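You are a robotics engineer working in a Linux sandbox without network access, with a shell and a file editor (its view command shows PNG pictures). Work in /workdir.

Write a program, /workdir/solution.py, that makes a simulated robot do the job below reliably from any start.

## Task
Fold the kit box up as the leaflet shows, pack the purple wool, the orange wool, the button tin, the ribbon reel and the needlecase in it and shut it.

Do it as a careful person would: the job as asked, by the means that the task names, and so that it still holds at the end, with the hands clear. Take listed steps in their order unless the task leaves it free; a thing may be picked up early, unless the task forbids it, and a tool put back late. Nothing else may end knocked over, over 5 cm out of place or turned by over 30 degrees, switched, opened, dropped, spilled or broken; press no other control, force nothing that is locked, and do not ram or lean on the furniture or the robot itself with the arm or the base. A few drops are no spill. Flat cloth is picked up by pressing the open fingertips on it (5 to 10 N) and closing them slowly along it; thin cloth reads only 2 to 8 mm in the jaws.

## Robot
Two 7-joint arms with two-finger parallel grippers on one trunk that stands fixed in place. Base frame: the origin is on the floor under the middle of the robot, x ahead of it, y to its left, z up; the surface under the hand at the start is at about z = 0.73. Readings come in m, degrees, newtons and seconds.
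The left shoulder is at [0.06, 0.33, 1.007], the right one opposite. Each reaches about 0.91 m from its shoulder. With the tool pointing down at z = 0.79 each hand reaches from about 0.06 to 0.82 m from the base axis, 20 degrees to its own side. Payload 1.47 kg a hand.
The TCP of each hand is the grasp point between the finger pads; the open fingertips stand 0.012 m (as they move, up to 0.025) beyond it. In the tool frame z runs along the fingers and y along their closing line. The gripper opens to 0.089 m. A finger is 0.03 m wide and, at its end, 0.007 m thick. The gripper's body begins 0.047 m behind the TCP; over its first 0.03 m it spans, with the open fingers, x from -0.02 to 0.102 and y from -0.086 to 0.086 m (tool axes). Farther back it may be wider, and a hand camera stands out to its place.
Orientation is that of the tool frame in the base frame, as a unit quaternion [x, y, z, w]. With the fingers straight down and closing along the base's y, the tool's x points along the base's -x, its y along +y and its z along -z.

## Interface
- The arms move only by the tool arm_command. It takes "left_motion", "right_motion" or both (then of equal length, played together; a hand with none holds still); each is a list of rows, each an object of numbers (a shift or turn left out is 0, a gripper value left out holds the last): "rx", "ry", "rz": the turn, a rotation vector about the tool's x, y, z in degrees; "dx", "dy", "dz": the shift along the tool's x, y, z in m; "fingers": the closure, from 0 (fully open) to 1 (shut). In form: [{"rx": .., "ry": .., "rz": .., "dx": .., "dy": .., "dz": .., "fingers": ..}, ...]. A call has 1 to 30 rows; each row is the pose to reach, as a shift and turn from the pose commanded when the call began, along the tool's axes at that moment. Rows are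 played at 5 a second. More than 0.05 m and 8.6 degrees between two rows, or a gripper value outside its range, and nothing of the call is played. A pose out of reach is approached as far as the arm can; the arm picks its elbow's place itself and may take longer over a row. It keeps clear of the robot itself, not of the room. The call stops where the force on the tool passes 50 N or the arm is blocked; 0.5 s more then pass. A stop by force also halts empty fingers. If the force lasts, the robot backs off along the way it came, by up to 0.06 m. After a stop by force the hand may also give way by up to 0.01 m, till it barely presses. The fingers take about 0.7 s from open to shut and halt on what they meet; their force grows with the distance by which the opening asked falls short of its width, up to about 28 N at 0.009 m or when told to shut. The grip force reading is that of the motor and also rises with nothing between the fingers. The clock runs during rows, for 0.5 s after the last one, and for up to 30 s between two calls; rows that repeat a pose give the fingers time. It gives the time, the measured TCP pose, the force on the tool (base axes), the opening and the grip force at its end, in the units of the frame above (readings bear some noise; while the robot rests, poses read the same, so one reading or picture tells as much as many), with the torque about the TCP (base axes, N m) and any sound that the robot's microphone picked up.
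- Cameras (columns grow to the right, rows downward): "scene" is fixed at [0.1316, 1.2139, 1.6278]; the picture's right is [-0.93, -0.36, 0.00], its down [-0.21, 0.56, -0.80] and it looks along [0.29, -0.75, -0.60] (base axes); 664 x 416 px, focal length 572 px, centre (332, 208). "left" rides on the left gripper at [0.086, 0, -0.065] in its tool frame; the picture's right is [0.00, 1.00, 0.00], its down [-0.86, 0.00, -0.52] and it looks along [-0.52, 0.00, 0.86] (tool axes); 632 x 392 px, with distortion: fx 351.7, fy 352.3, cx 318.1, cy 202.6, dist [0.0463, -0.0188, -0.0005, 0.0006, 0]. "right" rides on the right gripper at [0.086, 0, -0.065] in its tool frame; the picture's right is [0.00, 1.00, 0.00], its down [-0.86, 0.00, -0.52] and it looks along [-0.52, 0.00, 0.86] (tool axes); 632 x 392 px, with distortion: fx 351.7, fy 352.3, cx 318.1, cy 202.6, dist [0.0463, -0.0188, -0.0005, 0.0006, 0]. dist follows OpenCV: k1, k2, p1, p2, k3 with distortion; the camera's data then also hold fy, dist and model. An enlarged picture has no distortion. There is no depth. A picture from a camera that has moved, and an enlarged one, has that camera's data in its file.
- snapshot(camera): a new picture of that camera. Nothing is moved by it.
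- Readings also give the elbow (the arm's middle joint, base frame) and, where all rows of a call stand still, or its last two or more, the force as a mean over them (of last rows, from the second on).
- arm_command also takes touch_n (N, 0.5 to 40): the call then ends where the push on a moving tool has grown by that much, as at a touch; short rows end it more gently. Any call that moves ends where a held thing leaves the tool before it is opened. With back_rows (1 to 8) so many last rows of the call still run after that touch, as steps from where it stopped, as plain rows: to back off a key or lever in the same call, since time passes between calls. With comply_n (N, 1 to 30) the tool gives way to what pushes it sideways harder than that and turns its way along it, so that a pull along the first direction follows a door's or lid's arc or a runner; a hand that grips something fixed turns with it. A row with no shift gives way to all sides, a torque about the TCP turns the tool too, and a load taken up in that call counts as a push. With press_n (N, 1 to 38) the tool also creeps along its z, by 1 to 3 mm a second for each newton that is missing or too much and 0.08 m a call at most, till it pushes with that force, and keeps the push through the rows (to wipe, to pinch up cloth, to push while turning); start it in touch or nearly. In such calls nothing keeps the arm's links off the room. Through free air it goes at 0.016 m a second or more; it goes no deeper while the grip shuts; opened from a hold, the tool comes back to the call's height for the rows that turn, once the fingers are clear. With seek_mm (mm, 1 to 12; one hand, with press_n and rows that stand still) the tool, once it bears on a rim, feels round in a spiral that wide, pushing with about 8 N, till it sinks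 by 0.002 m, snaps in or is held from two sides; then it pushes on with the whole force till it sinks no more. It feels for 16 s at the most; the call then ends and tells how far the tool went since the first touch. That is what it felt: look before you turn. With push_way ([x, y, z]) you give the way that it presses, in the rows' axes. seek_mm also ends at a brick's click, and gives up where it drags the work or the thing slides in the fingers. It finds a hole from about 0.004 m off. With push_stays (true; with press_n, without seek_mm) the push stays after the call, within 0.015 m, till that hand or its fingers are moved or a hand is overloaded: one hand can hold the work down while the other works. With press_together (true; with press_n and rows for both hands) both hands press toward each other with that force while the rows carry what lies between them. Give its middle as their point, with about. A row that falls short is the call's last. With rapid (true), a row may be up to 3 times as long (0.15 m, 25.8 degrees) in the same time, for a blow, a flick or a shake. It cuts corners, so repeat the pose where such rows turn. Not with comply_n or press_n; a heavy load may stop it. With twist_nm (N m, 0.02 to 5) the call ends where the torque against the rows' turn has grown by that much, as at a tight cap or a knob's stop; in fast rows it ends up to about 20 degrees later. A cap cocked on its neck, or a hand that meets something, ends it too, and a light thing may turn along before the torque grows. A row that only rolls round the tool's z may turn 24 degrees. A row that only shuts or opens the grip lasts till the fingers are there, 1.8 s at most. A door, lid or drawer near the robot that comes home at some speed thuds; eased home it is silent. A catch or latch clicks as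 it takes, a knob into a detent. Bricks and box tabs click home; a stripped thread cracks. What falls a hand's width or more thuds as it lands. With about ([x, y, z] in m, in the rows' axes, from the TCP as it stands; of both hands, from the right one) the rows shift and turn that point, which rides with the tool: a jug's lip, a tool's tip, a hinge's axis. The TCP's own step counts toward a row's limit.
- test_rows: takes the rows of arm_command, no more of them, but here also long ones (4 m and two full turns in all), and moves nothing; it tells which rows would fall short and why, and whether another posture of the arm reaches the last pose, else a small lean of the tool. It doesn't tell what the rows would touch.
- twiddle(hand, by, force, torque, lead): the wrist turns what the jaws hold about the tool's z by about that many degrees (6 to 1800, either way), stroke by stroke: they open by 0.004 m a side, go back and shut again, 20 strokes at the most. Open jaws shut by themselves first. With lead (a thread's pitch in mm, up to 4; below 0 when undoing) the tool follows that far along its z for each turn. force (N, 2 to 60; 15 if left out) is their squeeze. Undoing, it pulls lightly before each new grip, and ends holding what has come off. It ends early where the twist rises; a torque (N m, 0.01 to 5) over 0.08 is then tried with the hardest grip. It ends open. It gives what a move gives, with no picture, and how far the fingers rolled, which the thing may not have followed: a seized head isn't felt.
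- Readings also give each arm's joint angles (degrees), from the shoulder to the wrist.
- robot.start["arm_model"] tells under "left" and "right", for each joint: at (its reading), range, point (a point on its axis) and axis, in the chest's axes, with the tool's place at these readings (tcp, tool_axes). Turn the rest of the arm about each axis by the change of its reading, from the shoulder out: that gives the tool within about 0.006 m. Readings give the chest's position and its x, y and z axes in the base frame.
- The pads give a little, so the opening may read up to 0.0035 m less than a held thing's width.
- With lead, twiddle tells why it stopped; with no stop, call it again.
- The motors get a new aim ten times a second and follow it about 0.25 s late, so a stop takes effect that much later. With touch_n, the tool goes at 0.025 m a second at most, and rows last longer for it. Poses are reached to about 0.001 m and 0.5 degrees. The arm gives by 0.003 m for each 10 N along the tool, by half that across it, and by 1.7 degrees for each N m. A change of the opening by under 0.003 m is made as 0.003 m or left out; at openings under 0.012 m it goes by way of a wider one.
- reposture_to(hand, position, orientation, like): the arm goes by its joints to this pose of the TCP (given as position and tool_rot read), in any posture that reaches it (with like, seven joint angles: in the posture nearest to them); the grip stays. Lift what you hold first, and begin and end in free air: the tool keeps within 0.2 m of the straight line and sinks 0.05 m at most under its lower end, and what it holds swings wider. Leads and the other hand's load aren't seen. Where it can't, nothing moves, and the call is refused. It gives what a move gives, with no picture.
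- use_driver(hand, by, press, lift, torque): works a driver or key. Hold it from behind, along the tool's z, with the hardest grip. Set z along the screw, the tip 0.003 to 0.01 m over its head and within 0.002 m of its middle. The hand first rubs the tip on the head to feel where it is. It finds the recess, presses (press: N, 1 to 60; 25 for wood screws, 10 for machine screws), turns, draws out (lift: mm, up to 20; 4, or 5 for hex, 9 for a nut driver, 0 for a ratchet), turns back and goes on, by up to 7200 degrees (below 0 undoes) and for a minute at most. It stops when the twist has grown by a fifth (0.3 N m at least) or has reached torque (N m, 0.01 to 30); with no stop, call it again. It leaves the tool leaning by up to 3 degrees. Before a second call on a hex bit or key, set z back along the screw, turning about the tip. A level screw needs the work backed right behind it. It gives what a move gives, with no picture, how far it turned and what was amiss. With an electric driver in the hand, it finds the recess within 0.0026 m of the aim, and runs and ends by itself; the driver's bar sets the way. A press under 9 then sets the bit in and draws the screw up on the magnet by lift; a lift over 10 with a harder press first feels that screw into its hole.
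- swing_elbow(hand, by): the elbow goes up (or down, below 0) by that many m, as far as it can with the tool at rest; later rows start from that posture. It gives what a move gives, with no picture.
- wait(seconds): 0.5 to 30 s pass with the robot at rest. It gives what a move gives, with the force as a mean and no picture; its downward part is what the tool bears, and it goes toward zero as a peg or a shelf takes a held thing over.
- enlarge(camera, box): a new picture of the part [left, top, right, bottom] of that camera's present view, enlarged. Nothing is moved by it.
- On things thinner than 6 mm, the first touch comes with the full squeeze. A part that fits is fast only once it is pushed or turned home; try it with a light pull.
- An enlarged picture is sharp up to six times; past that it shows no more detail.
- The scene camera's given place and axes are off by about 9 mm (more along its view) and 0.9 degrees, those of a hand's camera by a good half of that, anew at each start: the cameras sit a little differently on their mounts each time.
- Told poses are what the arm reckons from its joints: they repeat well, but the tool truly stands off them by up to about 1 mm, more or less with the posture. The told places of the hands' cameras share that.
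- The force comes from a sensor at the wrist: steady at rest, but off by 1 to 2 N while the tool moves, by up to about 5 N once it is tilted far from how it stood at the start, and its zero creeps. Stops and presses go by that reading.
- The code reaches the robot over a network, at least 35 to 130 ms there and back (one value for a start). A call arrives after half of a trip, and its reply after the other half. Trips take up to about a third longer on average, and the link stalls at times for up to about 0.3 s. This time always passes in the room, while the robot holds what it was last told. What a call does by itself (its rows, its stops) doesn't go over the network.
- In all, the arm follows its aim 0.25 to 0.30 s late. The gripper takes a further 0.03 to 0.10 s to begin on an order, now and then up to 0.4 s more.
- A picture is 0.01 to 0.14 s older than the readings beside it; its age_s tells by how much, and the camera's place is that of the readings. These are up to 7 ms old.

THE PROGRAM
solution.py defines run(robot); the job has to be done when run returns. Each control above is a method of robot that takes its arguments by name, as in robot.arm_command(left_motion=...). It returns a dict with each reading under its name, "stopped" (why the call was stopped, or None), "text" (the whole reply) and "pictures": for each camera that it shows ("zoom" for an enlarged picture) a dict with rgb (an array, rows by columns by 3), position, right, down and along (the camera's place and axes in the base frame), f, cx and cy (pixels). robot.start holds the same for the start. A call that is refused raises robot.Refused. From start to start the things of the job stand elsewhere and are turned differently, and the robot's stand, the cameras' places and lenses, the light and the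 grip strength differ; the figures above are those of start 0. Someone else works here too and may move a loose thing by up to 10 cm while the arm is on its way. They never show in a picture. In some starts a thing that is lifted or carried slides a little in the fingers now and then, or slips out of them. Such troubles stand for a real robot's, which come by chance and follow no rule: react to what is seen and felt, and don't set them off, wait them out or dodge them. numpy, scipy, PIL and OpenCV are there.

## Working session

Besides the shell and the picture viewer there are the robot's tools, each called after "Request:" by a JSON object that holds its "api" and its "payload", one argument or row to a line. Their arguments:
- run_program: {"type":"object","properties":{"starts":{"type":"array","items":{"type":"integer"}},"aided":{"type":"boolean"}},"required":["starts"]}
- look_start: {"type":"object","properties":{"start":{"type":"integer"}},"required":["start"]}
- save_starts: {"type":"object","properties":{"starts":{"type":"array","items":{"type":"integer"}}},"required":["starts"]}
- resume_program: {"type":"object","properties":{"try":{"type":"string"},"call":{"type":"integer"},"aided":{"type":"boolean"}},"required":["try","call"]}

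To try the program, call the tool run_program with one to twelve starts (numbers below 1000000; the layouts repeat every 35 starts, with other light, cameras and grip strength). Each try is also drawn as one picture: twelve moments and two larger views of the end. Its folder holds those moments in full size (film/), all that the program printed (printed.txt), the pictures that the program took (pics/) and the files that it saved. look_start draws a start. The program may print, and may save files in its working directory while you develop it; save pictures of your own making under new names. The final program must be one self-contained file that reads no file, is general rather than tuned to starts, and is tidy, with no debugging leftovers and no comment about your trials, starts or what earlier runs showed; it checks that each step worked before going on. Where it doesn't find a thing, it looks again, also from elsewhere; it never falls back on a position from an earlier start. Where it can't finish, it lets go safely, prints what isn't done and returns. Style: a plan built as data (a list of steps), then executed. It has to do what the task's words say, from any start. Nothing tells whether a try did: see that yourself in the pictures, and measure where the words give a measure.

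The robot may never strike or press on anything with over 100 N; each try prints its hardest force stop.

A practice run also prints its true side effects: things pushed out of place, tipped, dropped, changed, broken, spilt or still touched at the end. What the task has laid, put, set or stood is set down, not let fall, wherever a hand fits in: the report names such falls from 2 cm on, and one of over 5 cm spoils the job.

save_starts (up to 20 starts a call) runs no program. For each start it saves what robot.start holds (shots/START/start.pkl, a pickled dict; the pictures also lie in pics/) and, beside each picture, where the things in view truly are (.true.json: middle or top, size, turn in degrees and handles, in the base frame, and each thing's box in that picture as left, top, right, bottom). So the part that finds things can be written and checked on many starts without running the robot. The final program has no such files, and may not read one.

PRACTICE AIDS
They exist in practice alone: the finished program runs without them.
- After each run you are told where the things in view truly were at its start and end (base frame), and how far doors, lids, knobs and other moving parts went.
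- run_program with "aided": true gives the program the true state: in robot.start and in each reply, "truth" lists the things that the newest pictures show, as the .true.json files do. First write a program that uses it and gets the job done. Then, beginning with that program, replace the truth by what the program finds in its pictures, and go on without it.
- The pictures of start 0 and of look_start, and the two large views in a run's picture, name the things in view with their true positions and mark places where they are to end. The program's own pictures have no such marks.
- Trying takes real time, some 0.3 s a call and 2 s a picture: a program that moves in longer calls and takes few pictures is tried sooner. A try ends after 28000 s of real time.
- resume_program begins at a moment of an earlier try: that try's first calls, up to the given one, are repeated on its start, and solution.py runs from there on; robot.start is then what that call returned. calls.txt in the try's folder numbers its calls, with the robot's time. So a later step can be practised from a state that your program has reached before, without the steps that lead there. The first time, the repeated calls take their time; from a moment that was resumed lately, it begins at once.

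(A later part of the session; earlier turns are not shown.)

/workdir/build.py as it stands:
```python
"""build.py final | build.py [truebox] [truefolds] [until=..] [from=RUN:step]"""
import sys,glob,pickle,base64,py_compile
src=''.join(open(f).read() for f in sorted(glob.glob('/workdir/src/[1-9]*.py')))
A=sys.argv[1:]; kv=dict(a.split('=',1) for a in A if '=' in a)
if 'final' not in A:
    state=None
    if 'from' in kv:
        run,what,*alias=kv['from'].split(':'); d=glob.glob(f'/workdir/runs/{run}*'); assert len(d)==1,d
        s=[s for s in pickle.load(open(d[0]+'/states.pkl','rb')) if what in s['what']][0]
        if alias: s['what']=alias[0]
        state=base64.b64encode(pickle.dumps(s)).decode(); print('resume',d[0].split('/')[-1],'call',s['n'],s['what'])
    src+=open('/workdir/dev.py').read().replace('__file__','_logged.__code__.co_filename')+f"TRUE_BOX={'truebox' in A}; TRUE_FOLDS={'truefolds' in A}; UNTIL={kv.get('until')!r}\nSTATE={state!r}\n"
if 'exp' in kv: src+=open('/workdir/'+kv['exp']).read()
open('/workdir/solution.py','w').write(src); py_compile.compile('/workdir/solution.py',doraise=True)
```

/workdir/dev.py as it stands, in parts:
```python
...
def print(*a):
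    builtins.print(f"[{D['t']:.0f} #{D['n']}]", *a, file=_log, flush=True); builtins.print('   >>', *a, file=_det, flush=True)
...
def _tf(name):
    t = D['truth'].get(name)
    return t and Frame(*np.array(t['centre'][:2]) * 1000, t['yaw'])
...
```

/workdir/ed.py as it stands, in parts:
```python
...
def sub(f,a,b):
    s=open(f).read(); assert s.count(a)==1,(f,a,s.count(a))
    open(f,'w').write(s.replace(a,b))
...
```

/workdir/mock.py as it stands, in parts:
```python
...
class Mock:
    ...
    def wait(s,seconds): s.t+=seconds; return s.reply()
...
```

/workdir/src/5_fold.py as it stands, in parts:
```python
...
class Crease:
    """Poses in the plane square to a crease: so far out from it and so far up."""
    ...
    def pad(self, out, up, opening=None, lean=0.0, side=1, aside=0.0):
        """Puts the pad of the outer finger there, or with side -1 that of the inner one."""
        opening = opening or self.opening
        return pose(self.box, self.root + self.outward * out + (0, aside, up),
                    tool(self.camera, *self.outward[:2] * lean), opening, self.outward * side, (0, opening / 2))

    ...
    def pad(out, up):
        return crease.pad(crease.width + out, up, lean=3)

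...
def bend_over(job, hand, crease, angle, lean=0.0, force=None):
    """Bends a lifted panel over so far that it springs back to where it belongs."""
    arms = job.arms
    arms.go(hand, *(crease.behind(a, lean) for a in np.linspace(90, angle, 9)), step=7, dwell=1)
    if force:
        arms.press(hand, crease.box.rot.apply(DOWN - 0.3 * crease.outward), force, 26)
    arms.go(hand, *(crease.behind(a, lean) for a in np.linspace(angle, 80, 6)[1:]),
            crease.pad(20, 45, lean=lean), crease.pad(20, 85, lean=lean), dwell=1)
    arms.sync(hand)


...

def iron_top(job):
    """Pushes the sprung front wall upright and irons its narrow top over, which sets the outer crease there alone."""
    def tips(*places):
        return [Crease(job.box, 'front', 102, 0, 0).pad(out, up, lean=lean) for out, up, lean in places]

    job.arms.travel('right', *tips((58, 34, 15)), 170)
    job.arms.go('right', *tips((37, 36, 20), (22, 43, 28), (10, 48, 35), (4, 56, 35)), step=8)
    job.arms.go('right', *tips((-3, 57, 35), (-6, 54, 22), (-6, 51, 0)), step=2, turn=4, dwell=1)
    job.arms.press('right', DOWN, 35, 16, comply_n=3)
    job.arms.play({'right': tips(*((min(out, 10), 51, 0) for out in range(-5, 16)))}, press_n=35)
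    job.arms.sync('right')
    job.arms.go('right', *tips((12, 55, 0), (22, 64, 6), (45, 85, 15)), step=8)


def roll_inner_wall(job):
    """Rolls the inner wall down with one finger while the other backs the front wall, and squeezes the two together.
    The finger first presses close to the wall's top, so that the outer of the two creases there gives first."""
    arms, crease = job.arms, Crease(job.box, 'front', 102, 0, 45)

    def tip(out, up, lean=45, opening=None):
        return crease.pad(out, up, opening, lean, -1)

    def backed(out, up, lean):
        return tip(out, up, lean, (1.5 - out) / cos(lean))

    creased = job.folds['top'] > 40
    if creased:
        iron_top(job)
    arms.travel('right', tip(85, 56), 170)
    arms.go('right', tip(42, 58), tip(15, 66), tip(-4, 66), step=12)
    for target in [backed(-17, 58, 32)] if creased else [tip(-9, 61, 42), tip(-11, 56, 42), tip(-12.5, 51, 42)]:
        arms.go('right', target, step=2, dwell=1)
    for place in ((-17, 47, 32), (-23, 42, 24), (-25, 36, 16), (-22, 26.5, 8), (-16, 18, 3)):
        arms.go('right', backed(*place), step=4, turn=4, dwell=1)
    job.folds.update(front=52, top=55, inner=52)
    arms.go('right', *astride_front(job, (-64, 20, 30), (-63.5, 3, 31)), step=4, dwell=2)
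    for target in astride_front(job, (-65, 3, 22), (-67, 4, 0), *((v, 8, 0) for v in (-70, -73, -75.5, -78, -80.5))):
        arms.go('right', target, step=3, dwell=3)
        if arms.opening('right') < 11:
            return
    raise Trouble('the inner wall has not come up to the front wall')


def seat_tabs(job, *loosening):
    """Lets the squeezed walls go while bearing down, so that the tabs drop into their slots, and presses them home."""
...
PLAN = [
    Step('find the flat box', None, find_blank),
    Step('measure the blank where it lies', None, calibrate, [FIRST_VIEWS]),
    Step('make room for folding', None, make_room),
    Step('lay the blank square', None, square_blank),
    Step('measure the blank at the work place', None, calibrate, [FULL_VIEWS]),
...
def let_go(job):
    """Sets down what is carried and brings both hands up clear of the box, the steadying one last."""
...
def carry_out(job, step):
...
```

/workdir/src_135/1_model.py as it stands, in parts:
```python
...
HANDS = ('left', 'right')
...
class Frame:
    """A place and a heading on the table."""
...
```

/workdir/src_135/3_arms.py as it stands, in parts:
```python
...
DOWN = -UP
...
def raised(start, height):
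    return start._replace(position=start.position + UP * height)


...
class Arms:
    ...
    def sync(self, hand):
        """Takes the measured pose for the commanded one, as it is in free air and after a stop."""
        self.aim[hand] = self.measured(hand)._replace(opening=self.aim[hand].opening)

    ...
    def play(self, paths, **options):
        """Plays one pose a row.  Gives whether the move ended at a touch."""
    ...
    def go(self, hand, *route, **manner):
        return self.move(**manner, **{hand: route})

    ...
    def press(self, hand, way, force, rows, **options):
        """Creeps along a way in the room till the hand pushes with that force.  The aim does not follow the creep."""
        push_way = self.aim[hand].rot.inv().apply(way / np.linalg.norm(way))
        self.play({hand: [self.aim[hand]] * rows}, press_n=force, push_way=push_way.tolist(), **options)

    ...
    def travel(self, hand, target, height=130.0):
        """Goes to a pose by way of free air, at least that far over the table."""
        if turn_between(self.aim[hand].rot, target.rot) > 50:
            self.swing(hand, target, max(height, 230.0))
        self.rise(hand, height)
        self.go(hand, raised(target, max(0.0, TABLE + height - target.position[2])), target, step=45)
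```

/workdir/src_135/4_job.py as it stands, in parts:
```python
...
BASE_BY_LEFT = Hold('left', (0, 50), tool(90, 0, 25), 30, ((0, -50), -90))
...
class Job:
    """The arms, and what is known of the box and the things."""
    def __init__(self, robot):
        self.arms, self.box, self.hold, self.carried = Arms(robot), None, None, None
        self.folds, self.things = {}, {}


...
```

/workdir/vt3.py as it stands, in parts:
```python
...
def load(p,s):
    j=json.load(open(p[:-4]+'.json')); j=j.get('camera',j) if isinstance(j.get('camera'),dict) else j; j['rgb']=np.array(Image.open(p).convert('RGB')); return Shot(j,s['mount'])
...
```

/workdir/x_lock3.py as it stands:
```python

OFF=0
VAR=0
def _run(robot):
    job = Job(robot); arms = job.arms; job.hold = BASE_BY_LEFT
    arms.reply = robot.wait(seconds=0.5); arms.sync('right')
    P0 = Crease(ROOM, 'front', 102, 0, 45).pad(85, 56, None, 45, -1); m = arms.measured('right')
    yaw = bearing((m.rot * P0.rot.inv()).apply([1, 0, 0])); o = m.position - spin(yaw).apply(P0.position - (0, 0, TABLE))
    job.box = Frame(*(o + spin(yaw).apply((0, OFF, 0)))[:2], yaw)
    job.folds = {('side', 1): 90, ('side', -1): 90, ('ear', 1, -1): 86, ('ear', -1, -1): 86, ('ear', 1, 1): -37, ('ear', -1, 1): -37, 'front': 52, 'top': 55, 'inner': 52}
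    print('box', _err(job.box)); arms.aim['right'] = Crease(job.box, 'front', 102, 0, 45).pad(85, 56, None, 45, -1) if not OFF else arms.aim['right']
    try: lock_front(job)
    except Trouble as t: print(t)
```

```bash
cd /workdir && sed -E 's/[a-z_]+:[0-9]+<//; s/L\([^)]*\) //' runs/148_start48560/detail.txt | cut -c1-100
```

```text
   >> box err(-1.1 0.7 0.4)
#1 395.7 travel:525 R(0 -1 -1) w45.5 s+=90 s-=90 e++=-43 e-+=-43 inn=78 e+-=88 fro=52 e--=88 KIT[475
#2 397.8 iron_top:1094 w0.0 top=29
#3 400.2 roll_inner_wall:1116 R(-0 -2 -0) w0.0 fro=85 e--=89 e+-=89
#4 403.8 roll_inner_wall:1116 R(-2 -7 9) w0.0 top=45 fro=91
#5 407.6 iron_top:1097 R(-3 -4 31) w0.0 top=88 inn=74
#6 412.4 roll_inner_wall:1116 R(-2 -4 36) w0.0 top=104 inn=-0 fro=67
#7 414.6 roll_inner_wall:1116 R(0 -1 -1) w0.0 inn=36 top=56 fro=49 e--=88 e+-=88
#8 415.7 travel:525 R(1 -1 -1) w0.0
#9 417.8 roll_inner_wall:1117 R(-0 -1 -1) w45.2
#10 420.2 lock_front:1147 R(0 -1 -1) w45.2 inn=39 fro=56
#11 423.9 lock_front:1147 R(1 -3 -2) w22.1 inn=41 fro=89 e+-=90 e--=90
#12 425.3 lock_front:1147 R(0 -3 3) w22.1 top=65 fro=90 inn=45
#13 426.5 lock_front:1147 R(0 -3 2) w27.6 top=69 inn=51
#14 427.6 lock_front:1147 R(0 -3 2) w27.6 top=74 inn=56
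#15 429.2 lock_front:1147 R(1 -3 -0) w23.1 top=82 inn=67 fro=88 STOP row 3 (right hand): the held th
#16 430.0 roll_inner_wall:1122 R(-0 -4 3) w23.9
#17 432.0 lock_front:1147 R(1 -0 -1) w18.7 inn=83 STOP row 3 (right hand): the held thing left the t
#18 432.8 roll_inner_wall:1122 R(-1 -0 -1) w18.7
#19 435.2 lock_front:1147 R(1 -1 0) w30.7 inn=73
#20 436.6 lock_front:1147 R(-0 -4 1) w22.4 inn=84
#21 438.5 lock_front:1147 R(-2 -10 3) w9.1 inn=107 fro=90 top=73
#22 440.3 lock_front:1148 R(2 -0 1) w9.1
#23 441.8 lock_front:1148 w13.3 inn=102 top=78
#24 444.0 lock_front:1148 w0.0
#25 445.0 lock_front:1148 R(1 -1 -1) w0.0
#26 448.0 seat_tabs:1139 R(-6 -5 20) w0.0 top=92 inn=88 heard: click, click
#27 449.8 lock_front:1148 R(1 -1 -1) w29.9
#28 450.8 lock_front:1153 R(1 -1 -1) w29.9
   >> end bac=0 top=92 s+=90 fro=89 inn=88 s-=90 e++=-43 e-+=-43 e+-=90 e--=90 lid=-0
```

```bash
cd /workdir && cp src_135/5_fold.py src/5_fold.py && python3 - <<'EOF'
from ed import *
sub(F, '''def roll_inner_wall(job):
''', '''def iron_top(job):
    """Pushes the sprung front wall upright, presses its narrow top flat and leans the wall out under that press.
    This sets the outer of the two creases there; the tabs reach their slots only if it bears its share of the bend."""
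    arms, crease = job.arms, Crease(job.box, 'front', 102, 0, 0)

    def tips(*places):
        return [crease.pad(out, up, lean=lean) for out, up, lean in places]

    arms.travel('right', *tips((58, 34, 15)), 170)
    arms.go('right', *tips((37, 36, 20), (22, 43, 28), (10, 48, 35), (4, 56, 35)), step=8)
    arms.go('right', *tips((-3, 57, 35), (-6, 54, 22), (-6, 51, 0)), step=2, turn=4, dwell=1)
    arms.press('right', DOWN, 35, 16, comply_n=3)
    if not arms.clicks:
        arms.play({'right': tips(*((min(out, 10), 51, 0) for out in range(-5, 16)))}, press_n=35)
    arms.sync('right')
    arms.go('right', raised(arms.aim['right'], 6), *tips((22, 64, 6), (45, 85, 15)), step=8)


def roll_inner_wall(job):
''')
sub(F, """    arms = job.arms
    roll_inner_wall(job)
    seat_tabs(job)
""", """    arms = job.arms
    if job.folds['top'] > 40:
        iron_top(job)
    if arms.clicks < 2:
        roll_inner_wall(job)
        seat_tabs(job)
""")
EOF
sed -i 's/^OFF=0/OFF=1.3/' x_lock3.py; python3 build.py exp=x_lock3.py
cat > short.sh <<'EOF'
sed -E 's/[a-z_]+:[0-9]+<//; s/L\([^)]*\) //' runs/$1_*/detail.txt | grep -E 'iron_top|>>|heard|w9\.|w13\.' | grep -v ' fit ' | cut -c1-110
EOF
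```

```text
(no output)
```

Request:
{"api": "resume_program", "payload": {
  "try": "139_start48560",
  "call": 211,
  "aided": true
}}

```text
start 48560: the program ran to its end; ended at 450 s after 28 calls; force stops 0; side effects: kit box is still touched; picture: runs/149_start48560/film.png
truly, at the start (base frame, m): kit box middle [0.485, 0.183, 0.731], turned -42.0 degrees; purple wool middle [0.599, -0.045, 0.739], turned 83.0 degrees; kit box inside top [0.486, 0.184, 0.733], turned -42.0 degrees; orange wool middle [0.69, -0.113, 0.739], turned -137.0 degrees; button tin middle [0.539, -0.178, 0.739], turned 55.0 degrees; ribbon reel middle [0.796, -0.06, 0.738], turned -48.0 degrees; needlecase middle [0.433, -0.138, 0.738], turned 44.0 degrees; kit box front wall middle [0.416, 0.108, 0.731], turned to -0.0 degrees (shut 90.0, open 0.0); kit box wall top middle [0.397, 0.088, 0.731], turned to -0.0 degrees (shut 90.0, open 0.0); kit box left side middle [0.395, 0.265, 0.731], turned to 0.0 degrees (shut 90.0, open 0.0); kit box left front ear middle [0.326, 0.189, 0.731], turned to -0.0 degrees (shut 90.0, open 0.0); kit box inner wall middle [0.379, 0.067, 0.731], turned to -0.0 degrees (shut 90.0, open 0.0); kit box back wall middle [0.553, 0.257, 0.731], turned to -0.0 degrees (shut 90.0, open 0.0); kit box right side middle [0.574, 0.101, 0.731], turned to 0.0 degrees (shut 90.0, open 0.0); kit box right front ear middle [0.505, 0.026, 0.731], turned to -0.0 degrees (shut 90.0, open 0.0); kit box left back ear middle [0.464, 0.339, 0.731], turned to 0.0 degrees (shut 90.0, open 0.0)
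truly, at the end (base frame, m): kit box middle [0.476, 0.167, 0.731], turned -5.0 degrees; kit box inside top [0.476, 0.168, 0.733], turned -5.0 degrees; orange wool middle [0.69, -0.113, 0.739], turned -137.0 degrees; ribbon reel middle [0.796, -0.06, 0.738], turned -48.0 degrees; needlecase middle [0.433, -0.138, 0.738], turned 44.0 degrees; kit box back wall middle [0.484, 0.267, 0.731], turned to 0.2 degrees (shut 90.0, open 0.0); kit box wall top middle [0.469, 0.093, 0.78], turned to 92.1 degrees (shut 90.0, open 0.0); kit box front wall middle [0.469, 0.09, 0.756], turned to 89.4 degrees (shut 90.0, open 0.0); kit box inner wall middle [0.47, 0.097, 0.756], turned to 87.1 degrees (shut 90.0, open 0.0); kit box right side middle [0.572, 0.159, 0.756], turned to 90.3 degrees (shut 90.0, open 0.0); kit box left front ear middle [0.403, 0.099, 0.756], turned to 89.6 degrees (shut 90.0, open 0.0); kit box left side middle [0.379, 0.175, 0.756], turned to 90.3 degrees (shut 90.0, open 0.0); kit box right front ear middle [0.536, 0.088, 0.756], turned to 89.6 degrees (shut 90.0, open 0.0); kit box right back ear middle [0.598, 0.25, 0.756], turned to -42.7 degrees (shut 90.0, open 0.0); kit box left back ear middle [0.369, 0.269, 0.756], turned to -42.7 degrees (shut 90.0, open 0.0); kit box lid middle [0.492, 0.363, 0.732], turned to -0.2 degrees (shut 90.0, open 0.0)
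truly, parts that move: kit box front wall turns from 90 (shut) to 0 (open) degrees: -0 at the start, -0 to 90.7 on the way, 89.4 at the end; kit box wall top turns from 90 (shut) to 0 (open) degrees: -0 at the start, -0 to 104.8 on the way, 92.1 at the end; kit box left side turns from 90 (shut) to 0 (open) degrees: 0 at the start, 0 to 90.4 on the way, 90.3 at the end; kit box left front ear turns from 90 (shut) to 0 (open) degrees: -0 at the start, -0 to 93.8 on the way, 89.6 at the end; kit box inner wall turns from 90 (shut) to 0 (open) degrees: -0 at the start, -1.4 to 107.3 on the way, 87.1 at the end; kit box back wall turns from 90 (shut) to 0 (open) degrees: -0 at the start, -0 to 0.2 on the way, 0.2 at the end; kit box right side turns from 90 (shut) to 0 (open) degrees: 0 at the start, 0 to 90.4 on the way, 90.3 at the end; kit box right front ear turns from 90 (shut) to 0 (open) degrees: -0 at the start, -0 to 93.8 on the way, 89.6 at the end
```

```bash
cd /workdir && sh short.sh 149; sed -i 's/^OFF=1.3/OFF=-2.7/' x_lock3.py; python3 build.py exp=x_lock3.py
```

```text
   >> box err(-1.2 2.0 0.4)
#2 397.7 iron_top:1097 w0.0 top=29
#5 407.4 iron_top:1100 R(-3 -4 31) w0.0 top=86 inn=76 e+-=90 e--=90
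#20 437.2 lock_front:1152 R(-2 -11 5) w9.1 inn=107 fro=90 top=73
#21 439.0 lock_front:1153 R(2 -3 3) w9.1
#22 441.4 lock_front:1153 R(-1 -0 2) w13.5 inn=102 top=77
#25 447.5 seat_tabs:1141 R(-8 -6 20) w0.0 top=92 inn=87 heard: click, click
   >> end bac=0 top=92 s+=90 fro=89 inn=87 s-=90 e++=-43 e-+=-43 e+-=90 e--=90 lid=-0
```

Request:
{"api": "resume_program", "payload": {
  "try": "139_start48560",
  "call": 211,
  "aided": true
}}

```text
start 48560: the program ran to its end; ended at 449 s after 29 calls; force stops 0; side effects: kit box is still touched; picture: runs/150_start48560/film.png
truly, at the start (base frame, m): kit box middle [0.485, 0.183, 0.731], turned -42.0 degrees; purple wool middle [0.599, -0.045, 0.739], turned 83.0 degrees; kit box inside top [0.486, 0.184, 0.733], turned -42.0 degrees; orange wool middle [0.69, -0.113, 0.739], turned -137.0 degrees; button tin middle [0.539, -0.178, 0.739], turned 55.0 degrees; ribbon reel middle [0.796, -0.06, 0.738], turned -48.0 degrees; needlecase middle [0.433, -0.138, 0.738], turned 44.0 degrees; kit box front wall middle [0.416, 0.108, 0.731], turned to -0.0 degrees (shut 90.0, open 0.0); kit box wall top middle [0.397, 0.088, 0.731], turned to -0.0 degrees (shut 90.0, open 0.0); kit box left side middle [0.395, 0.265, 0.731], turned to 0.0 degrees (shut 90.0, open 0.0); kit box left front ear middle [0.326, 0.189, 0.731], turned to -0.0 degrees (shut 90.0, open 0.0); kit box inner wall middle [0.379, 0.067, 0.731], turned to -0.0 degrees (shut 90.0, open 0.0); kit box back wall middle [0.553, 0.257, 0.731], turned to -0.0 degrees (shut 90.0, open 0.0); kit box right side middle [0.574, 0.101, 0.731], turned to 0.0 degrees (shut 90.0, open 0.0); kit box right front ear middle [0.505, 0.026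, 0.731], turned to -0.0 degrees (shut 90.0, open 0.0); kit box left back ear middle [0.464, 0.339, 0.731], turned to 0.0 degrees (shut 90.0, open 0.0)
truly, at the end (base frame, m): kit box middle [0.475, 0.166, 0.731], turned -5.0 degrees; kit box inside top [0.475, 0.168, 0.733], turned -5.0 degrees; orange wool middle [0.69, -0.113, 0.739], turned -137.0 degrees; ribbon reel middle [0.796, -0.06, 0.738], turned -48.0 degrees; needlecase middle [0.433, -0.138, 0.738], turned 44.0 degrees; kit box back wall middle [0.484, 0.267, 0.731], turned to 0.3 degrees (shut 90.0, open 0.0); kit box inner wall middle [0.468, 0.084, 0.784], turned to 58.2 degrees (shut 90.0, open 0.0); kit box wall top middle [0.466, 0.061, 0.774], turned to 51.7 degrees (shut 90.0, open 0.0); kit box right side middle [0.571, 0.158, 0.756], turned to 90.3 degrees (shut 90.0, open 0.0); kit box front wall middle [0.468, 0.075, 0.751], turned to 52.2 degrees (shut 90.0, open 0.0); kit box left side middle [0.379, 0.174, 0.756], turned to 90.3 degrees (shut 90.0, open 0.0); kit box right back ear middle [0.598, 0.25, 0.756], turned to -42.7 degrees (shut 90.0, open 0.0); kit box left front ear middle [0.402, 0.098, 0.756], turned to 87.6 degrees (shut 90.0, open 0.0); kit box right front ear middle [0.536, 0.086, 0.756], turned to 87.6 degrees (shut 90.0, open 0.0); kit box left back ear middle [0.369, 0.269, 0.756], turned to -42.7 degrees (shut 90.0, open 0.0); kit box lid middle [0.492, 0.363, 0.732], turned to -0.3 degrees (shut 90.0, open 0.0)
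truly, parts that move: kit box front wall turns from 90 (shut) to 0 (open) degrees: -0 at the start, -0 to 90.6 on the way, 52.2 at the end; kit box wall top turns from 90 (shut) to 0 (open) degrees: -0 at the start, -0 to 92.2 on the way, 51.7 at the end; kit box left side turns from 90 (shut) to 0 (open) degrees: 0 at the start, 0 to 90.4 on the way, 90.3 at the end; kit box left front ear turns from 90 (shut) to 0 (open) degrees: -0 at the start, -0 to 96.3 on the way, 87.6 at the end; kit box inner wall turns from 90 (shut) to 0 (open) degrees: -0 at the start, -0 to 109.7 on the way, 58.2 at the end; kit box back wall turns from 90 (shut) to 0 (open) degrees: -0 at the start, -0 to 0.3 on the way, 0.3 at the end; kit box right side turns from 90 (shut) to 0 (open) degrees: 0 at the start, 0 to 90.4 on the way, 90.3 at the end; kit box right front ear turns from 90 (shut) to 0 (open) degrees: -0 at the start, -0 to 96.3 on the way, 87.6 at the end
```

```bash
cd /workdir && sh short.sh 150
```

```text
   >> box err(-1.1 -2.0 0.4)
#2 397.6 iron_top:1097 w0.0 top=29
#5 407.3 iron_top:1100 R(-3 -3 31) w0.0 top=85
#20 435.1 lock_front:1152 R(-1 -6 1) w9.1 inn=110 top=70
#21 436.9 lock_front:1153 R(2 3 -1) w9.1
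   >> the tabs have not clicked home
   >> end bac=0 top=52 s+=90 fro=52 inn=58 s-=90 e++=-43 e-+=-43 e+-=88 e--=88 lid=-0
```

```bash
cd /workdir && sed -E 's/[a-z_]+:[0-9]+<//; s/L\([^)]*\) //' runs/150_start48560/detail.txt | cut -c1-90 | sed -n '7,8p;19,29p'; tail -1 runs/150_start48560/calls.txt
cat > x_retry.py <<'EOF'

def _run(robot):
    job = Job(robot); arms = job.arms; job.hold = BASE_BY_LEFT
    arms.reply = robot.wait(seconds=0.5); arms.sync('right'); arms.sync('left')
    job.box = _tf('kit box') or Frame(475, 166, -5)
    job.folds = {('side', 1): 90, ('side', -1): 90, ('ear', 1, -1): 86, ('ear', -1, -1): 86, ('ear', 1, 1): -37, ('ear', -1, 1): -37, 'front': 52, 'top': 55, 'inner': 52}
    let_go(job)
    print('done', carry_out(job, [s for s in PLAN if 'lock it' in s.what][0]))
EOF
python3 build.py exp=x_retry.py
```

```text
#6 412.1 lock_front:1150 R(-4 -10 36) w0.0 top=92 inn=17 fro=66 e+-=88 e--=88
#7 414.3 lock_front:1150 R(0 -1 -1) w0.0 top=52 inn=43 fro=52
#18 432.4 lock_front:1152 w30.7 inn=88 top=68
#19 433.7 lock_front:1152 w22.1 inn=96
#20 435.1 lock_front:1152 R(-1 -6 1) w9.1 inn=110 top=70
#21 436.9 lock_front:1153 R(2 3 -1) w9.1
#22 438.9 lock_front:1153 R(1 1 0) w14.0
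#23 441.1 lock_front:1153 R(1 -1 -1) w0.0 inn=58 top=52 fro=52
#24 442.1 lock_front:1153 R(1 -1 0) w0.0 inn=62 top=54
#25 445.0 seat_tabs:1141 R(-7 -6 20) w0.0 inn=66 top=56 e+-=96 e--=96
#26 446.6 lock_front:1153 R(2 -2 1) w30.4 e--=95 e+-=94
#27 447.7 lock_front:1155 R(1 -2 1) w30.4 STOP row 3 (right hand): the force on the tool c
#28 448.9 lock_front:1158 R(1 -1 -1) w29.9 inn=58 top=52 e--=88 e+-=88
240 448.9 s arm_command
```

Request:
{"api": "resume_program", "payload": {
  "try": "150_start48560",
  "call": 240,
  "aided": true
}}

```text
start 48560: the program ran to its end; ended at 584 s after 74 calls; force stops 0; side effects: kit box is still touched; picture: runs/151_start48560/film.png
truly, at the start (base frame, m): kit box middle [0.485, 0.183, 0.731], turned -42.0 degrees; purple wool middle [0.599, -0.045, 0.739], turned 83.0 degrees; kit box inside top [0.486, 0.184, 0.733], turned -42.0 degrees; orange wool middle [0.69, -0.113, 0.739], turned -137.0 degrees; button tin middle [0.539, -0.178, 0.739], turned 55.0 degrees; ribbon reel middle [0.796, -0.06, 0.738], turned -48.0 degrees; needlecase middle [0.433, -0.138, 0.738], turned 44.0 degrees; kit box front wall middle [0.416, 0.108, 0.731], turned to -0.0 degrees (shut 90.0, open 0.0); kit box wall top middle [0.397, 0.088, 0.731], turned to -0.0 degrees (shut 90.0, open 0.0); kit box left side middle [0.395, 0.265, 0.731], turned to 0.0 degrees (shut 90.0, open 0.0); kit box left front ear middle [0.326, 0.189, 0.731], turned to -0.0 degrees (shut 90.0, open 0.0); kit box inner wall middle [0.379, 0.067, 0.731], turned to -0.0 degrees (shut 90.0, open 0.0); kit box back wall middle [0.553, 0.257, 0.731], turned to -0.0 degrees (shut 90.0, open 0.0); kit box right side middle [0.574,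 0.101, 0.731], turned to 0.0 degrees (shut 90.0, open 0.0); kit box right front ear middle [0.505, 0.026, 0.731], turned to -0.0 degrees (shut 90.0, open 0.0); kit box left back ear middle [0.464, 0.339, 0.731], turned to 0.0 degrees (shut 90.0, open 0.0)
truly, at the end (base frame, m): kit box middle [0.47, 0.168, 0.731], turned -5.0 degrees; kit box inside top [0.47, 0.169, 0.733], turned -5.0 degrees; orange wool middle [0.69, -0.113, 0.739], turned -137.0 degrees; ribbon reel middle [0.796, -0.06, 0.738], turned -48.0 degrees; needlecase middle [0.433, -0.138, 0.738], turned 44.0 degrees; kit box back wall middle [0.478, 0.269, 0.731], turned to 0.2 degrees (shut 90.0, open 0.0); kit box wall top middle [0.464, 0.094, 0.781], turned to 87.2 degrees (shut 90.0, open 0.0); kit box inner wall middle [0.464, 0.098, 0.757], turned to 91.9 degrees (shut 90.0, open 0.0); kit box front wall middle [0.464, 0.091, 0.756], turned to 89.4 degrees (shut 90.0, open 0.0); kit box right side middle [0.565, 0.16, 0.756], turned to 91.5 degrees (shut 90.0, open 0.0); kit box left side middle [0.374, 0.175, 0.756], turned to 91.5 degrees (shut 90.0, open 0.0); kit box left front ear middle [0.397, 0.1, 0.755], turned to 89.6 degrees (shut 90.0, open 0.0); kit box right front ear middle [0.53, 0.089, 0.755], turned to 89.6 degrees (shut 90.0, open 0.0); kit box right back ear middle [0.591, 0.252, 0.756], turned to -42.6 degrees (shut 90.0, open 0.0); kit box left back ear middle [0.363, 0.27, 0.756], turned to -42.6 degrees (shut 90.0, open 0.0); kit box lid middle [0.485, 0.364, 0.732], turned to -0.2 degrees (shut 90.0, open 0.0)
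truly, parts that move: kit box front wall turns from 90 (shut) to 0 (open) degrees: -0 at the start, -0 to 90.6 on the way, 89.4 at the end; kit box wall top turns from 90 (shut) to 0 (open) degrees: -0 at the start, -0 to 104.2 on the way, 87.2 at the end; kit box left side turns from 90 (shut) to 0 (open) degrees: 0 at the start, 0 to 92.2 on the way, 91.5 at the end; kit box left front ear turns from 90 (shut) to 0 (open) degrees: -0 at the start, -0 to 116.4 on the way, 89.6 at the end; kit box inner wall turns from 90 (shut) to 0 (open) degrees: -0 at the start, -0 to 109.7 on the way, 91.9 at the end; kit box back wall turns from 90 (shut) to 0 (open) degrees: -0 at the start, -0 to 0.4 on the way, 0.2 at the end; kit box right side turns from 90 (shut) to 0 (open) degrees: 0 at the start, 0 to 92.2 on the way, 91.5 at the end; kit box right front ear turns from 90 (shut) to 0 (open) degrees: -0 at the start, -0 to 116.5 on the way, 89.6 at the end
```

```bash
cd /workdir && sh short.sh 151
```

```text
#5 457.1 let_go:1358 w9.9 R(1 -1 -1)
#6 458.2 let_go:1359 w9.9 R(1 -1 -1)
   >> == roll the front wall over and lock it (cpu 0)
   >>   box 468 165 -5.0 True err(-3.6 -1.4 -0.0) 900/1275 err(-3.5 -1.1 0.0) 950/1335
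   >> roll the front wall over and lock it: the inner wall has not come up to the front wall
#38 515.9 let_go:1358 w9.9 R(1 -0 -1)
#39 517.0 let_go:1359 w9.9 R(1 -0 -1)
   >>   box 465 166 -4.8 True err(-3.9 -1.6 0.2) 840/1180 err(-3.8 -1.4 0.2) 845/1170
#49 533.5 iron_top:1097 R(1 -0 -1) w0.0
#52 543.2 iron_top:1100 R(-2 -5 31) w0.0 top=69
#66 570.7 lock_front:1152 R(-2 -5 2) w9.1 inn=109 fro=90 top=71
#67 572.5 lock_front:1153 R(2 4 -1) w9.1
#68 574.5 lock_front:1153 R(1 2 -1) w13.5 inn=104 top=76
#71 580.9 seat_tabs:1141 R(-6 -7 20) w0.0 top=87 inn=92 e--=91 e+-=91 heard: click, click
   >> done True
   >> end bac=0 inn=92 top=87 s+=92 fro=89 s-=92 e++=-43 e--=90 e+-=90 e-+=-43 lid=-0
```

Request:
{"api": "resume_program", "payload": {
  "try": "140_start48560",
  "call": 176,
  "aided": true
}}

```text
start 48560: the program ran to its end; ended at 371 s after 22 calls; force stops 0; side effects: kit box is still touched; picture: runs/152_start48560/film.png
truly, at the start (base frame, m): kit box middle [0.485, 0.183, 0.731], turned -42.0 degrees; purple wool middle [0.599, -0.045, 0.739], turned 83.0 degrees; kit box inside top [0.486, 0.184, 0.733], turned -42.0 degrees; orange wool middle [0.69, -0.113, 0.739], turned -137.0 degrees; button tin middle [0.539, -0.178, 0.739], turned 55.0 degrees; ribbon reel middle [0.796, -0.06, 0.738], turned -48.0 degrees; needlecase middle [0.433, -0.138, 0.738], turned 44.0 degrees; kit box front wall middle [0.416, 0.108, 0.731], turned to -0.0 degrees (shut 90.0, open 0.0); kit box wall top middle [0.397, 0.088, 0.731], turned to -0.0 degrees (shut 90.0, open 0.0); kit box left side middle [0.395, 0.265, 0.731], turned to 0.0 degrees (shut 90.0, open 0.0); kit box left front ear middle [0.326, 0.189, 0.731], turned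 to -0.0 degrees (shut 90.0, open 0.0); kit box inner wall middle [0.379, 0.067, 0.731], turned to -0.0 degrees (shut 90.0, open 0.0); kit box back wall middle [0.553, 0.257, 0.731], turned to -0.0 degrees (shut 90.0, open 0.0); kit box right side middle [0.574, 0.101, 0.731], turned to 0.0 degrees (shut 90.0, open 0.0); kit box right front ear middle [0.505, 0.026, 0.731], turned to -0.0 degrees (shut 90.0, open 0.0); kit box left back ear middle [0.464, 0.339, 0.731], turned to 0.0 degrees (shut 90.0, open 0.0)
truly, at the end (base frame, m): kit box middle [0.478, 0.165, 0.731], turned -7.0 degrees; purple wool middle [0.609, -0.125, 0.739], turned 76.0 degrees; kit box inside top [0.478, 0.166, 0.733], turned -7.0 degrees; orange wool middle [0.69, -0.113, 0.739], turned -137.0 degrees; button tin middle [0.539, -0.178, 0.739], turned 55.0 degrees; ribbon reel middle [0.796, -0.06, 0.738], turned -48.0 degrees; needlecase middle [0.433, -0.138, 0.738], turned 44.0 degrees; kit box back wall middle [0.49, 0.265, 0.731], turned to 0.2 degrees (shut 90.0, open 0.0); kit box wall top middle [0.469, 0.092, 0.78], turned to 93.7 degrees (shut 90.0, open 0.0); kit box front wall middle [0.469, 0.088, 0.756], turned to 89.4 degrees (shut 90.0, open 0.0); kit box inner wall middle [0.469, 0.095, 0.756], turned to 85.4 degrees (shut 90.0, open 0.0); kit box right side middle [0.574, 0.153, 0.756], turned to 90.1 degrees (shut 90.0, open 0.0); kit box left side middle [0.382, 0.176, 0.756], turned to 90.0 degrees (shut 90.0, open 0.0); kit box left front ear middle [0.402, 0.1, 0.756], turned to 89.6 degrees (shut 90.0, open 0.0); kit box right back ear middle [0.603, 0.243, 0.756], turned to -42.8 degrees (shut 90.0, open 0.0); kit box right front ear middle [0.536, 0.084,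 0.756], turned to 89.6 degrees (shut 90.0, open 0.0)
truly, parts that move: kit box front wall turns from 90 (shut) to 0 (open) degrees: -0 at the start, -0 to 90.6 on the way, 89.4 at the end; kit box wall top turns from 90 (shut) to 0 (open) degrees: -0 at the start, -0 to 98.5 on the way, 93.7 at the end; kit box left side turns from 90 (shut) to 0 (open) degrees: 0 at the start, 0 to 161.6 on the way, 90 at the end; kit box left front ear turns from 90 (shut) to 0 (open) degrees: -0 at the start, -78.9 to 151.2 on the way, 89.6 at the end; kit box inner wall turns from 90 (shut) to 0 (open) degrees: -0 at the start, -0 to 109.6 on the way, 85.4 at the end; kit box back wall turns from 90 (shut) to 0 (open) degrees: -0 at the start, -0 to 0.5 on the way, 0.2 at the end; kit box right side turns from 90 (shut) to 0 (open) degrees: 0 at the start, 0 to 161.5 on the way, 90.1 at the end; kit box right front ear turns from 90 (shut) to 0 (open) degrees: -0 at the start, -78.9 to 150.6 on the way, 89.6 at the end
```

```bash
cd /workdir && sh short.sh 152
```

```text
#1 333.3 let_go:1358 w9.9 top=78 inn=101 fro=90 e+-=90 e--=90 s+=90 s-=90 e++=-43 KIT[482 165 1 y-7 t0] PUR[60
#2 334.7 let_go:1359 R(1 -1 -1) w9.9 e-+=-43
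#5 339.3 let_go:1358 w9.9 R(0 -1 -1)
#6 340.5 let_go:1359 w9.9 R(1 -1 -1)
   >> == roll the front wall over and lock it (cpu 1)
#7 341.6 swing:513 w9.9
   >>   box 474 164 -7.0 True err(-3.6 -0.7 0.0) 630/1215 err(-9.7 -2.5 -0.4) 605/1395
#16 357.4 iron_top:1097 R(0 -1 -1) w0.0
#18 363.4 lock_front:1150 R(-0 -2 3) w0.0 top=81 inn=98 heard: click, click
#19 367.1 iron_top:1100 R(-2 -4 31) w0.0 top=94 inn=86
   >> done True
   >> end top=94 inn=85 bac=0 fro=89 e+-=90 e--=90 s+=90 s-=90 e++=-43 e-+=-43
```

```bash
cd /workdir && sed -E 's/[a-z_]+:[0-9]+<//; s/L\([^)]*\) //' runs/151_start48560/detail.txt | grep -E '^#(1[5-9]|2[0-9]|3[0-7]|49|5[0-9]|6[0-6]) ' | cut -d' ' -f1,3- | cut -c1-85
```

```text
#15 travel:524 R(1 -1 -1)
#16 roll_inner_wall:1118 R(0 -0 -2) w45.2
#17 lock_front:1152 R(0 -1 -1) w45.2
#18 lock_front:1152 R(0 -1 -1) w45.2
#19 lock_front:1152 R(1 -1 -1) w45.2 top=54 inn=61
#20 lock_front:1152 R(-0 -2 1) w45.2 top=56 inn=65
#21 lock_front:1152 R(-0 -7 -2) w37.7 top=24 inn=98 fro=63 e--=116 e+-=116 s+=92 s-=9
#22 lock_front:1152 R(-4 -13 8) w36.9 top=22 fro=69
#23 lock_front:1152 R(-6 -14 18) w37.2 top=20 fro=73
#24 lock_front:1152 R(-9 -12 31) w39.3 inn=106 top=9 fro=77
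#25 lock_front:1152 R(-8 -3 35) w48.1 inn=104 top=12
#26 lock_front:1152 R(2 -4 7) w54.1 fro=79 inn=84 top=31 e--=89 e+-=114 KIT[473 168 1
#27 lock_front:1152 R(2 -4 6) w48.4 fro=81 inn=81 top=34
#28 lock_front:1152 R(2 -1 6) w47.6
#29 lock_front:1152 R(3 -2 2) w42.9 fro=79 top=37 e+-=108
#30 lock_front:1152 R(5 1 1) w42.1 fro=77 e+-=106
#31 lock_front:1152 R(3 -0 1) w41.1 fro=74 e+-=102
#32 lock_front:1152 R(3 -1 2) w40.0 fro=72 top=40 e+-=99
#33 lock_front:1152 R(3 -1 2) w38.7 e+-=89
#34 let_go:1358 R(2 -1 3) w53.6 fro=68 top=44 inn=77
#35 let_go:1359 R(1 -0 -1) w49.7 inn=58 fro=52
#36 unpin:609 w0.0 R(1 -0 -1) KIT[469 167 1 y-5 t0]
#37 take_hold:624 w0.0 R(1 -0 -1) top=38
#49 iron_top:1097 R(1 -0 -1) w0.0
#50 lock_front:1150 R(1 -2 -2) w0.0 fro=81
#51 lock_front:1150 R(-1 -6 7) w0.0 top=56 fro=91
#52 iron_top:1100 R(-2 -5 31) w0.0 top=69
#53 lock_front:1150 R(-2 -15 34) w0.0 top=104 inn=6 fro=56
#54 lock_front:1150 w0.0 inn=32 top=54 fro=52
#55 travel:525 R(1 -0 -1) w0.0
#56 roll_inner_wall:1118 w44.7
#57 lock_front:1152 R(0 -1 -1) w44.7 inn=41 fro=55
#58 lock_front:1152 R(1 -2 -3) w22.1 inn=44 fro=85
#59 lock_front:1152 R(0 -1 2) w22.1 top=65 inn=53
#60 lock_front:1152 R(0 -2 1) w27.6 top=67 inn=58 fro=83
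#61 lock_front:1152 R(1 -1 2) w27.6 top=69 inn=65
#62 lock_front:1152 R(1 2 1) w23.9 top=74 inn=78 fro=87
#63 lock_front:1152 R(0 2 2) w18.5 top=80 inn=87
#64 lock_front:1152 R(1 2 -1) w30.4 inn=81 top=76
#65 lock_front:1152 R(1 2 -1) w23.1 inn=87
#66 lock_front:1152 R(-2 -5 2) w9.1 inn=109 fro=90 top=71
```

```bash
cd /workdir && python3 - <<'EOF'
from ed import *
sub(J, "self.folds, self.things = {}, {}", "self.folds, self.things, self.rolled = {}, {}, False")
sub(F, """    creased = job.folds['top'] > 40
    for target in [backed(-17, 58, 32)] if creased else""", """    for target in [backed(-17, 58, 32)] if job.rolled else""")
sub(F, """    job.folds.update(front=52, top=55, inner=52)
""", """    job.folds.update(front=52, top=55, inner=52)
    job.rolled = True
""")
sub(F, """    if job.folds['top'] > 40:
        iron_top""", """    if job.rolled:
        iron_top""")
EOF
cat > x_retry.py <<'EOF'

def _run(robot):
    job = Job(robot); arms = job.arms; job.hold = BASE_BY_LEFT; job.rolled = True
    arms.reply = robot.wait(seconds=0.5); arms.sync('right'); arms.sync('left')
    s = pickle.loads(base64.b64decode(MOUNTS))
    for h in HANDS: arms.mounts[h][:] = s['mounts'][h]
    job.things = {k: Frame(*v) for k, v in s['things'].items()}
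    job.box = Frame(480, 167, -4)
    job.folds = {('side', 1): 90, ('side', -1): 90, ('ear', 1, -1): 86, ('ear', -1, -1): 86, ('ear', 1, 1): -37, ('ear', -1, 1): -37, 'front': 52, 'top': 55, 'inner': 52}
    let_go(job)
    for step in PLAN[[i for i, s in enumerate(PLAN) if 'lock it' in s.what][0]:]:
        if not carry_out(job, step): return print('FAILED', step.what)
    print('all done')
EOF
python3 - <<'EOF'
import pickle,base64
s=[s for s in pickle.load(open('/workdir/runs/140_start48560/states.pkl','rb')) if 'lock it' in s['what']][0]
open('/workdir/x_retry.py','a').write("MOUNTS=%r\n"%base64.b64encode(pickle.dumps(dict(mounts=s['mounts'],things=s['things']))).decode())
EOF
python3 build.py exp=x_retry.py; diff src_135/5_fold.py src/5_fold.py
```

```text
126a127,144
> def iron_top(job):
>     """Pushes the sprung front wall upright, presses its narrow top flat and leans the wall out under that press.
>     This sets the outer of the two creases there; the tabs reach their slots only if it bears its share of the bend."""
>     arms, crease = job.arms, Crease(job.box, 'front', 102, 0, 0)
> 
>     def tips(*places):
>         return [crease.pad(out, up, lean=lean) for out, up, lean in places]
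> 
>     arms.travel('right', *tips((58, 34, 15)), 170)
>     arms.go('right', *tips((37, 36, 20), (22, 43, 28), (10, 48, 35), (4, 56, 35)), step=8)
>     arms.go('right', *tips((-3, 57, 35), (-6, 54, 22), (-6, 51, 0)), step=2, turn=4, dwell=1)
>     arms.press('right', DOWN, 35, 16, comply_n=3)
>     if not arms.clicks:
>         arms.play({'right': tips(*((min(out, 10), 51, 0) for out in range(-5, 16)))}, press_n=35)
>     arms.sync('right')
>     arms.go('right', raised(arms.aim['right'], 6), *tips((22, 64, 6), (45, 85, 15)), step=8)
> 
> 
140,141c158
<     creased = job.folds['top'] > 40
<     for target in [backed(-17, 58, 32)] if creased else [tip(-9, 61, 42), tip(-11, 56, 42), tip(-12.5, 51, 42)]:
---
>     for target in [backed(-17, 58, 32)] if job.rolled else [tip(-9, 61, 42), tip(-11, 56, 42), tip(-12.5, 51, 42)]:
145a163
>     job.rolled = True
169,170c187,191
<     roll_inner_wall(job)
<     seat_tabs(job)
---
>     if job.rolled:
>         iron_top(job)
>     if arms.clicks < 2:
>         roll_inner_wall(job)
>         seat_tabs(job)
```

Request:
{"api": "resume_program", "payload": {
  "try": "139_start48560",
  "call": 198,
  "aided": true
}}

```text
start 48560: the program ran to its end; ended at 923 s after 298 calls; force stops 0; side effects: none; picture: runs/153_start48560/film.png
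truly, at the start (base frame, m): kit box middle [0.485, 0.183, 0.731], turned -42.0 degrees; purple wool middle [0.599, -0.045, 0.739], turned 83.0 degrees; kit box inside top [0.486, 0.184, 0.733], turned -42.0 degrees; orange wool middle [0.69, -0.113, 0.739], turned -137.0 degrees; button tin middle [0.539, -0.178, 0.739], turned 55.0 degrees; ribbon reel middle [0.796, -0.06, 0.738], turned -48.0 degrees; needlecase middle [0.433, -0.138, 0.738], turned 44.0 degrees; kit box front wall middle [0.416, 0.108, 0.731], turned to -0.0 degrees (shut 90.0, open 0.0); kit box wall top middle [0.397, 0.088, 0.731], turned to -0.0 degrees (shut 90.0, open 0.0); kit box left side middle [0.395, 0.265, 0.731], turned to 0.0 degrees (shut 90.0, open 0.0); kit box left front ear middle [0.326, 0.189, 0.731], turned to -0.0 degrees (shut 90.0, open 0.0); kit box inner wall middle [0.379, 0.067, 0.731], turned to -0.0 degrees (shut 90.0, open 0.0); kit box back wall middle [0.553, 0.257, 0.731], turned to -0.0 degrees (shut 90.0, open 0.0); kit box right side middle [0.574, 0.101, 0.731], turned to 0.0 degrees (shut 90.0, open 0.0); kit box right front ear middle [0.505, 0.026, 0.731], turned to -0.0 degrees (shut 90.0, open 0.0); kit box left back ear middle [0.464, 0.339, 0.731], turned to 0.0 degrees (shut 90.0, open 0.0)
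truly, at the end (base frame, m): kit box middle [0.472, 0.163, 0.731], turned -5.0 degrees; purple wool middle [0.421, 0.135, 0.744], turned -90.0 degrees; kit box inside top [0.472, 0.165, 0.733], turned -5.0 degrees; orange wool middle [0.478, 0.134, 0.742], turned 85.0 degrees; ribbon reel middle [0.435, 0.205, 0.741], turned -163.0 degrees; kit box left back ear middle [0.41, 0.243, 0.756], turned to 89.4 degrees (shut 90.0, open 0.0); kit box back wall middle [0.479, 0.241, 0.756], turned to 87.3 degrees (shut 90.0, open 0.0); kit box left lid wing middle [0.38, 0.175, 0.763], turned to 89.5 degrees (shut 90.0, open 0.0); kit box lid middle [0.472, 0.171, 0.782], turned to 91.6 degrees (shut 90.0, open 0.0); kit box left side middle [0.376, 0.172, 0.756], turned to 90.1 degrees (shut 90.0, open 0.0); kit box right back ear middle [0.547, 0.23, 0.756], turned to 89.4 degrees (shut 90.0, open 0.0); kit box wall top middle [0.465, 0.09, 0.781], turned to 85.7 degrees (shut 90.0, open 0.0); kit box front wall middle [0.465, 0.087, 0.756], turned to 89.4 degrees (shut 90.0, open 0.0); kit box lid flap middle [0.466, 0.098, 0.763], turned to 87.9 degrees (shut 90.0, open 0.0); kit box inner wall middle [0.466, 0.094, 0.757], turned to 93.4 degrees (shut 90.0, open 0.0); kit box left front ear middle [0.398, 0.096, 0.756], turned to 89.6 degrees (shut 90.0, open 0.0)
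truly, parts that move: kit box front wall turns from 90 (shut) to 0 (open) degrees: -0 at the start, -0 to 90.7 on the way, 89.4 at the end; kit box wall top turns from 90 (shut) to 0 (open) degrees: -0 at the start, -0 to 95 on the way, 85.7 at the end; kit box left side turns from 90 (shut) to 0 (open) degrees: 0 at the start, 0 to 90.4 on the way, 90.1 at the end; kit box left front ear turns from 90 (shut) to 0 (open) degrees: -0 at the start, -0 to 99.7 on the way, 89.6 at the end; kit box inner wall turns from 90 (shut) to 0 (open) degrees: -0 at the start, -0 to 133.6 on the way, 93.4 at the end; kit box back wall turns from 90 (shut) to 0 (open) degrees: -0 at the start, -0 to 90.5 on the way, 87.3 at the end; kit box right side turns from 90 (shut) to 0 (open) degrees: 0 at the start, 0 to 90.4 on the way, 90.1 at the end; kit box right front ear turns from 90 (shut) to 0 (open) degrees: -0 at the start, -0 to 99.7 on the way, 89.6 at the end
```

```bash
cd /workdir && sh short.sh 153 | head -14; grep -v -E '^\[[0-9]+ #[0-9]+\] (  |==)' runs/153_start48560/log.txt
```

```text
#4 379.4 let_go:1358 w9.9 R(1 -1 -1)
#5 380.5 let_go:1359 w9.9 R(1 -1 -1)
   >> == roll the front wall over and lock it (cpu 0)
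   >>   box 476 165 -4.9 True err(-0.4 -0.6 0.1) 1245/1425 err(-0.4 -0.6 0.1) 1240/1420
#15 396.6 iron_top:1097 w0.0
#18 406.4 iron_top:1100 R(-2 -4 31) w0.0 top=86 inn=76 e+-=90 e--=90
#32 433.4 lock_front:1152 R(-3 -7 5) w9.1 inn=109
#33 435.2 lock_front:1153 R(0 2 3) w9.1
#34 437.0 lock_front:1153 R(1 -0 1) w13.5 inn=106 top=72
#37 443.2 seat_tabs:1141 R(-7 -7 21) w0.0 top=88 inn=91 fro=91 e+-=91 e--=91 heard: click, click
   >> == turn in the right back ear (cpu 1)
#46 456.2 take_hold:632 R(1 -1 -1) w9.6
   >>   box 472 166 -4.9 True err(-0.4 0.2 0.1) 1085/1165 err(-0.3 0.2 0.1) 1090/1170
   >>   box 471 166 -5.0 True err(-0.8 -0.5 -0.0) 980/1065 err(-0.8 -0.5 -0.0) 980/1065
[923 #297] all done
[923 #297] end bac=87 s+=90 s-=90 e++=89 e-+=89 inn=93 e+-=90 fro=89 e--=90 lid=92 top=86 w+=89 w-=90 fla=88
```

```bash
cd /workdir && python3 build.py final && awk 'length>120' solution.py | wc -l; python3 -m pyflakes solution.py 2>&1 | head -3; grep -c -E "open\(|pickle|truth" solution.py; cp solution.py final_154.py; cp -r src src_154; python3 -c "
print([49000+595*k+l for k,l in enumerate([17,18,20,22,24,25,26,28,30,32,34,15])])"
```

```text
0
python3.13: No module named pyflakes
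0
[49017, 49613, 50210, 50807, 51404, 52000, 52596, 53193, 53790, 54387, 54984, 55560]
```

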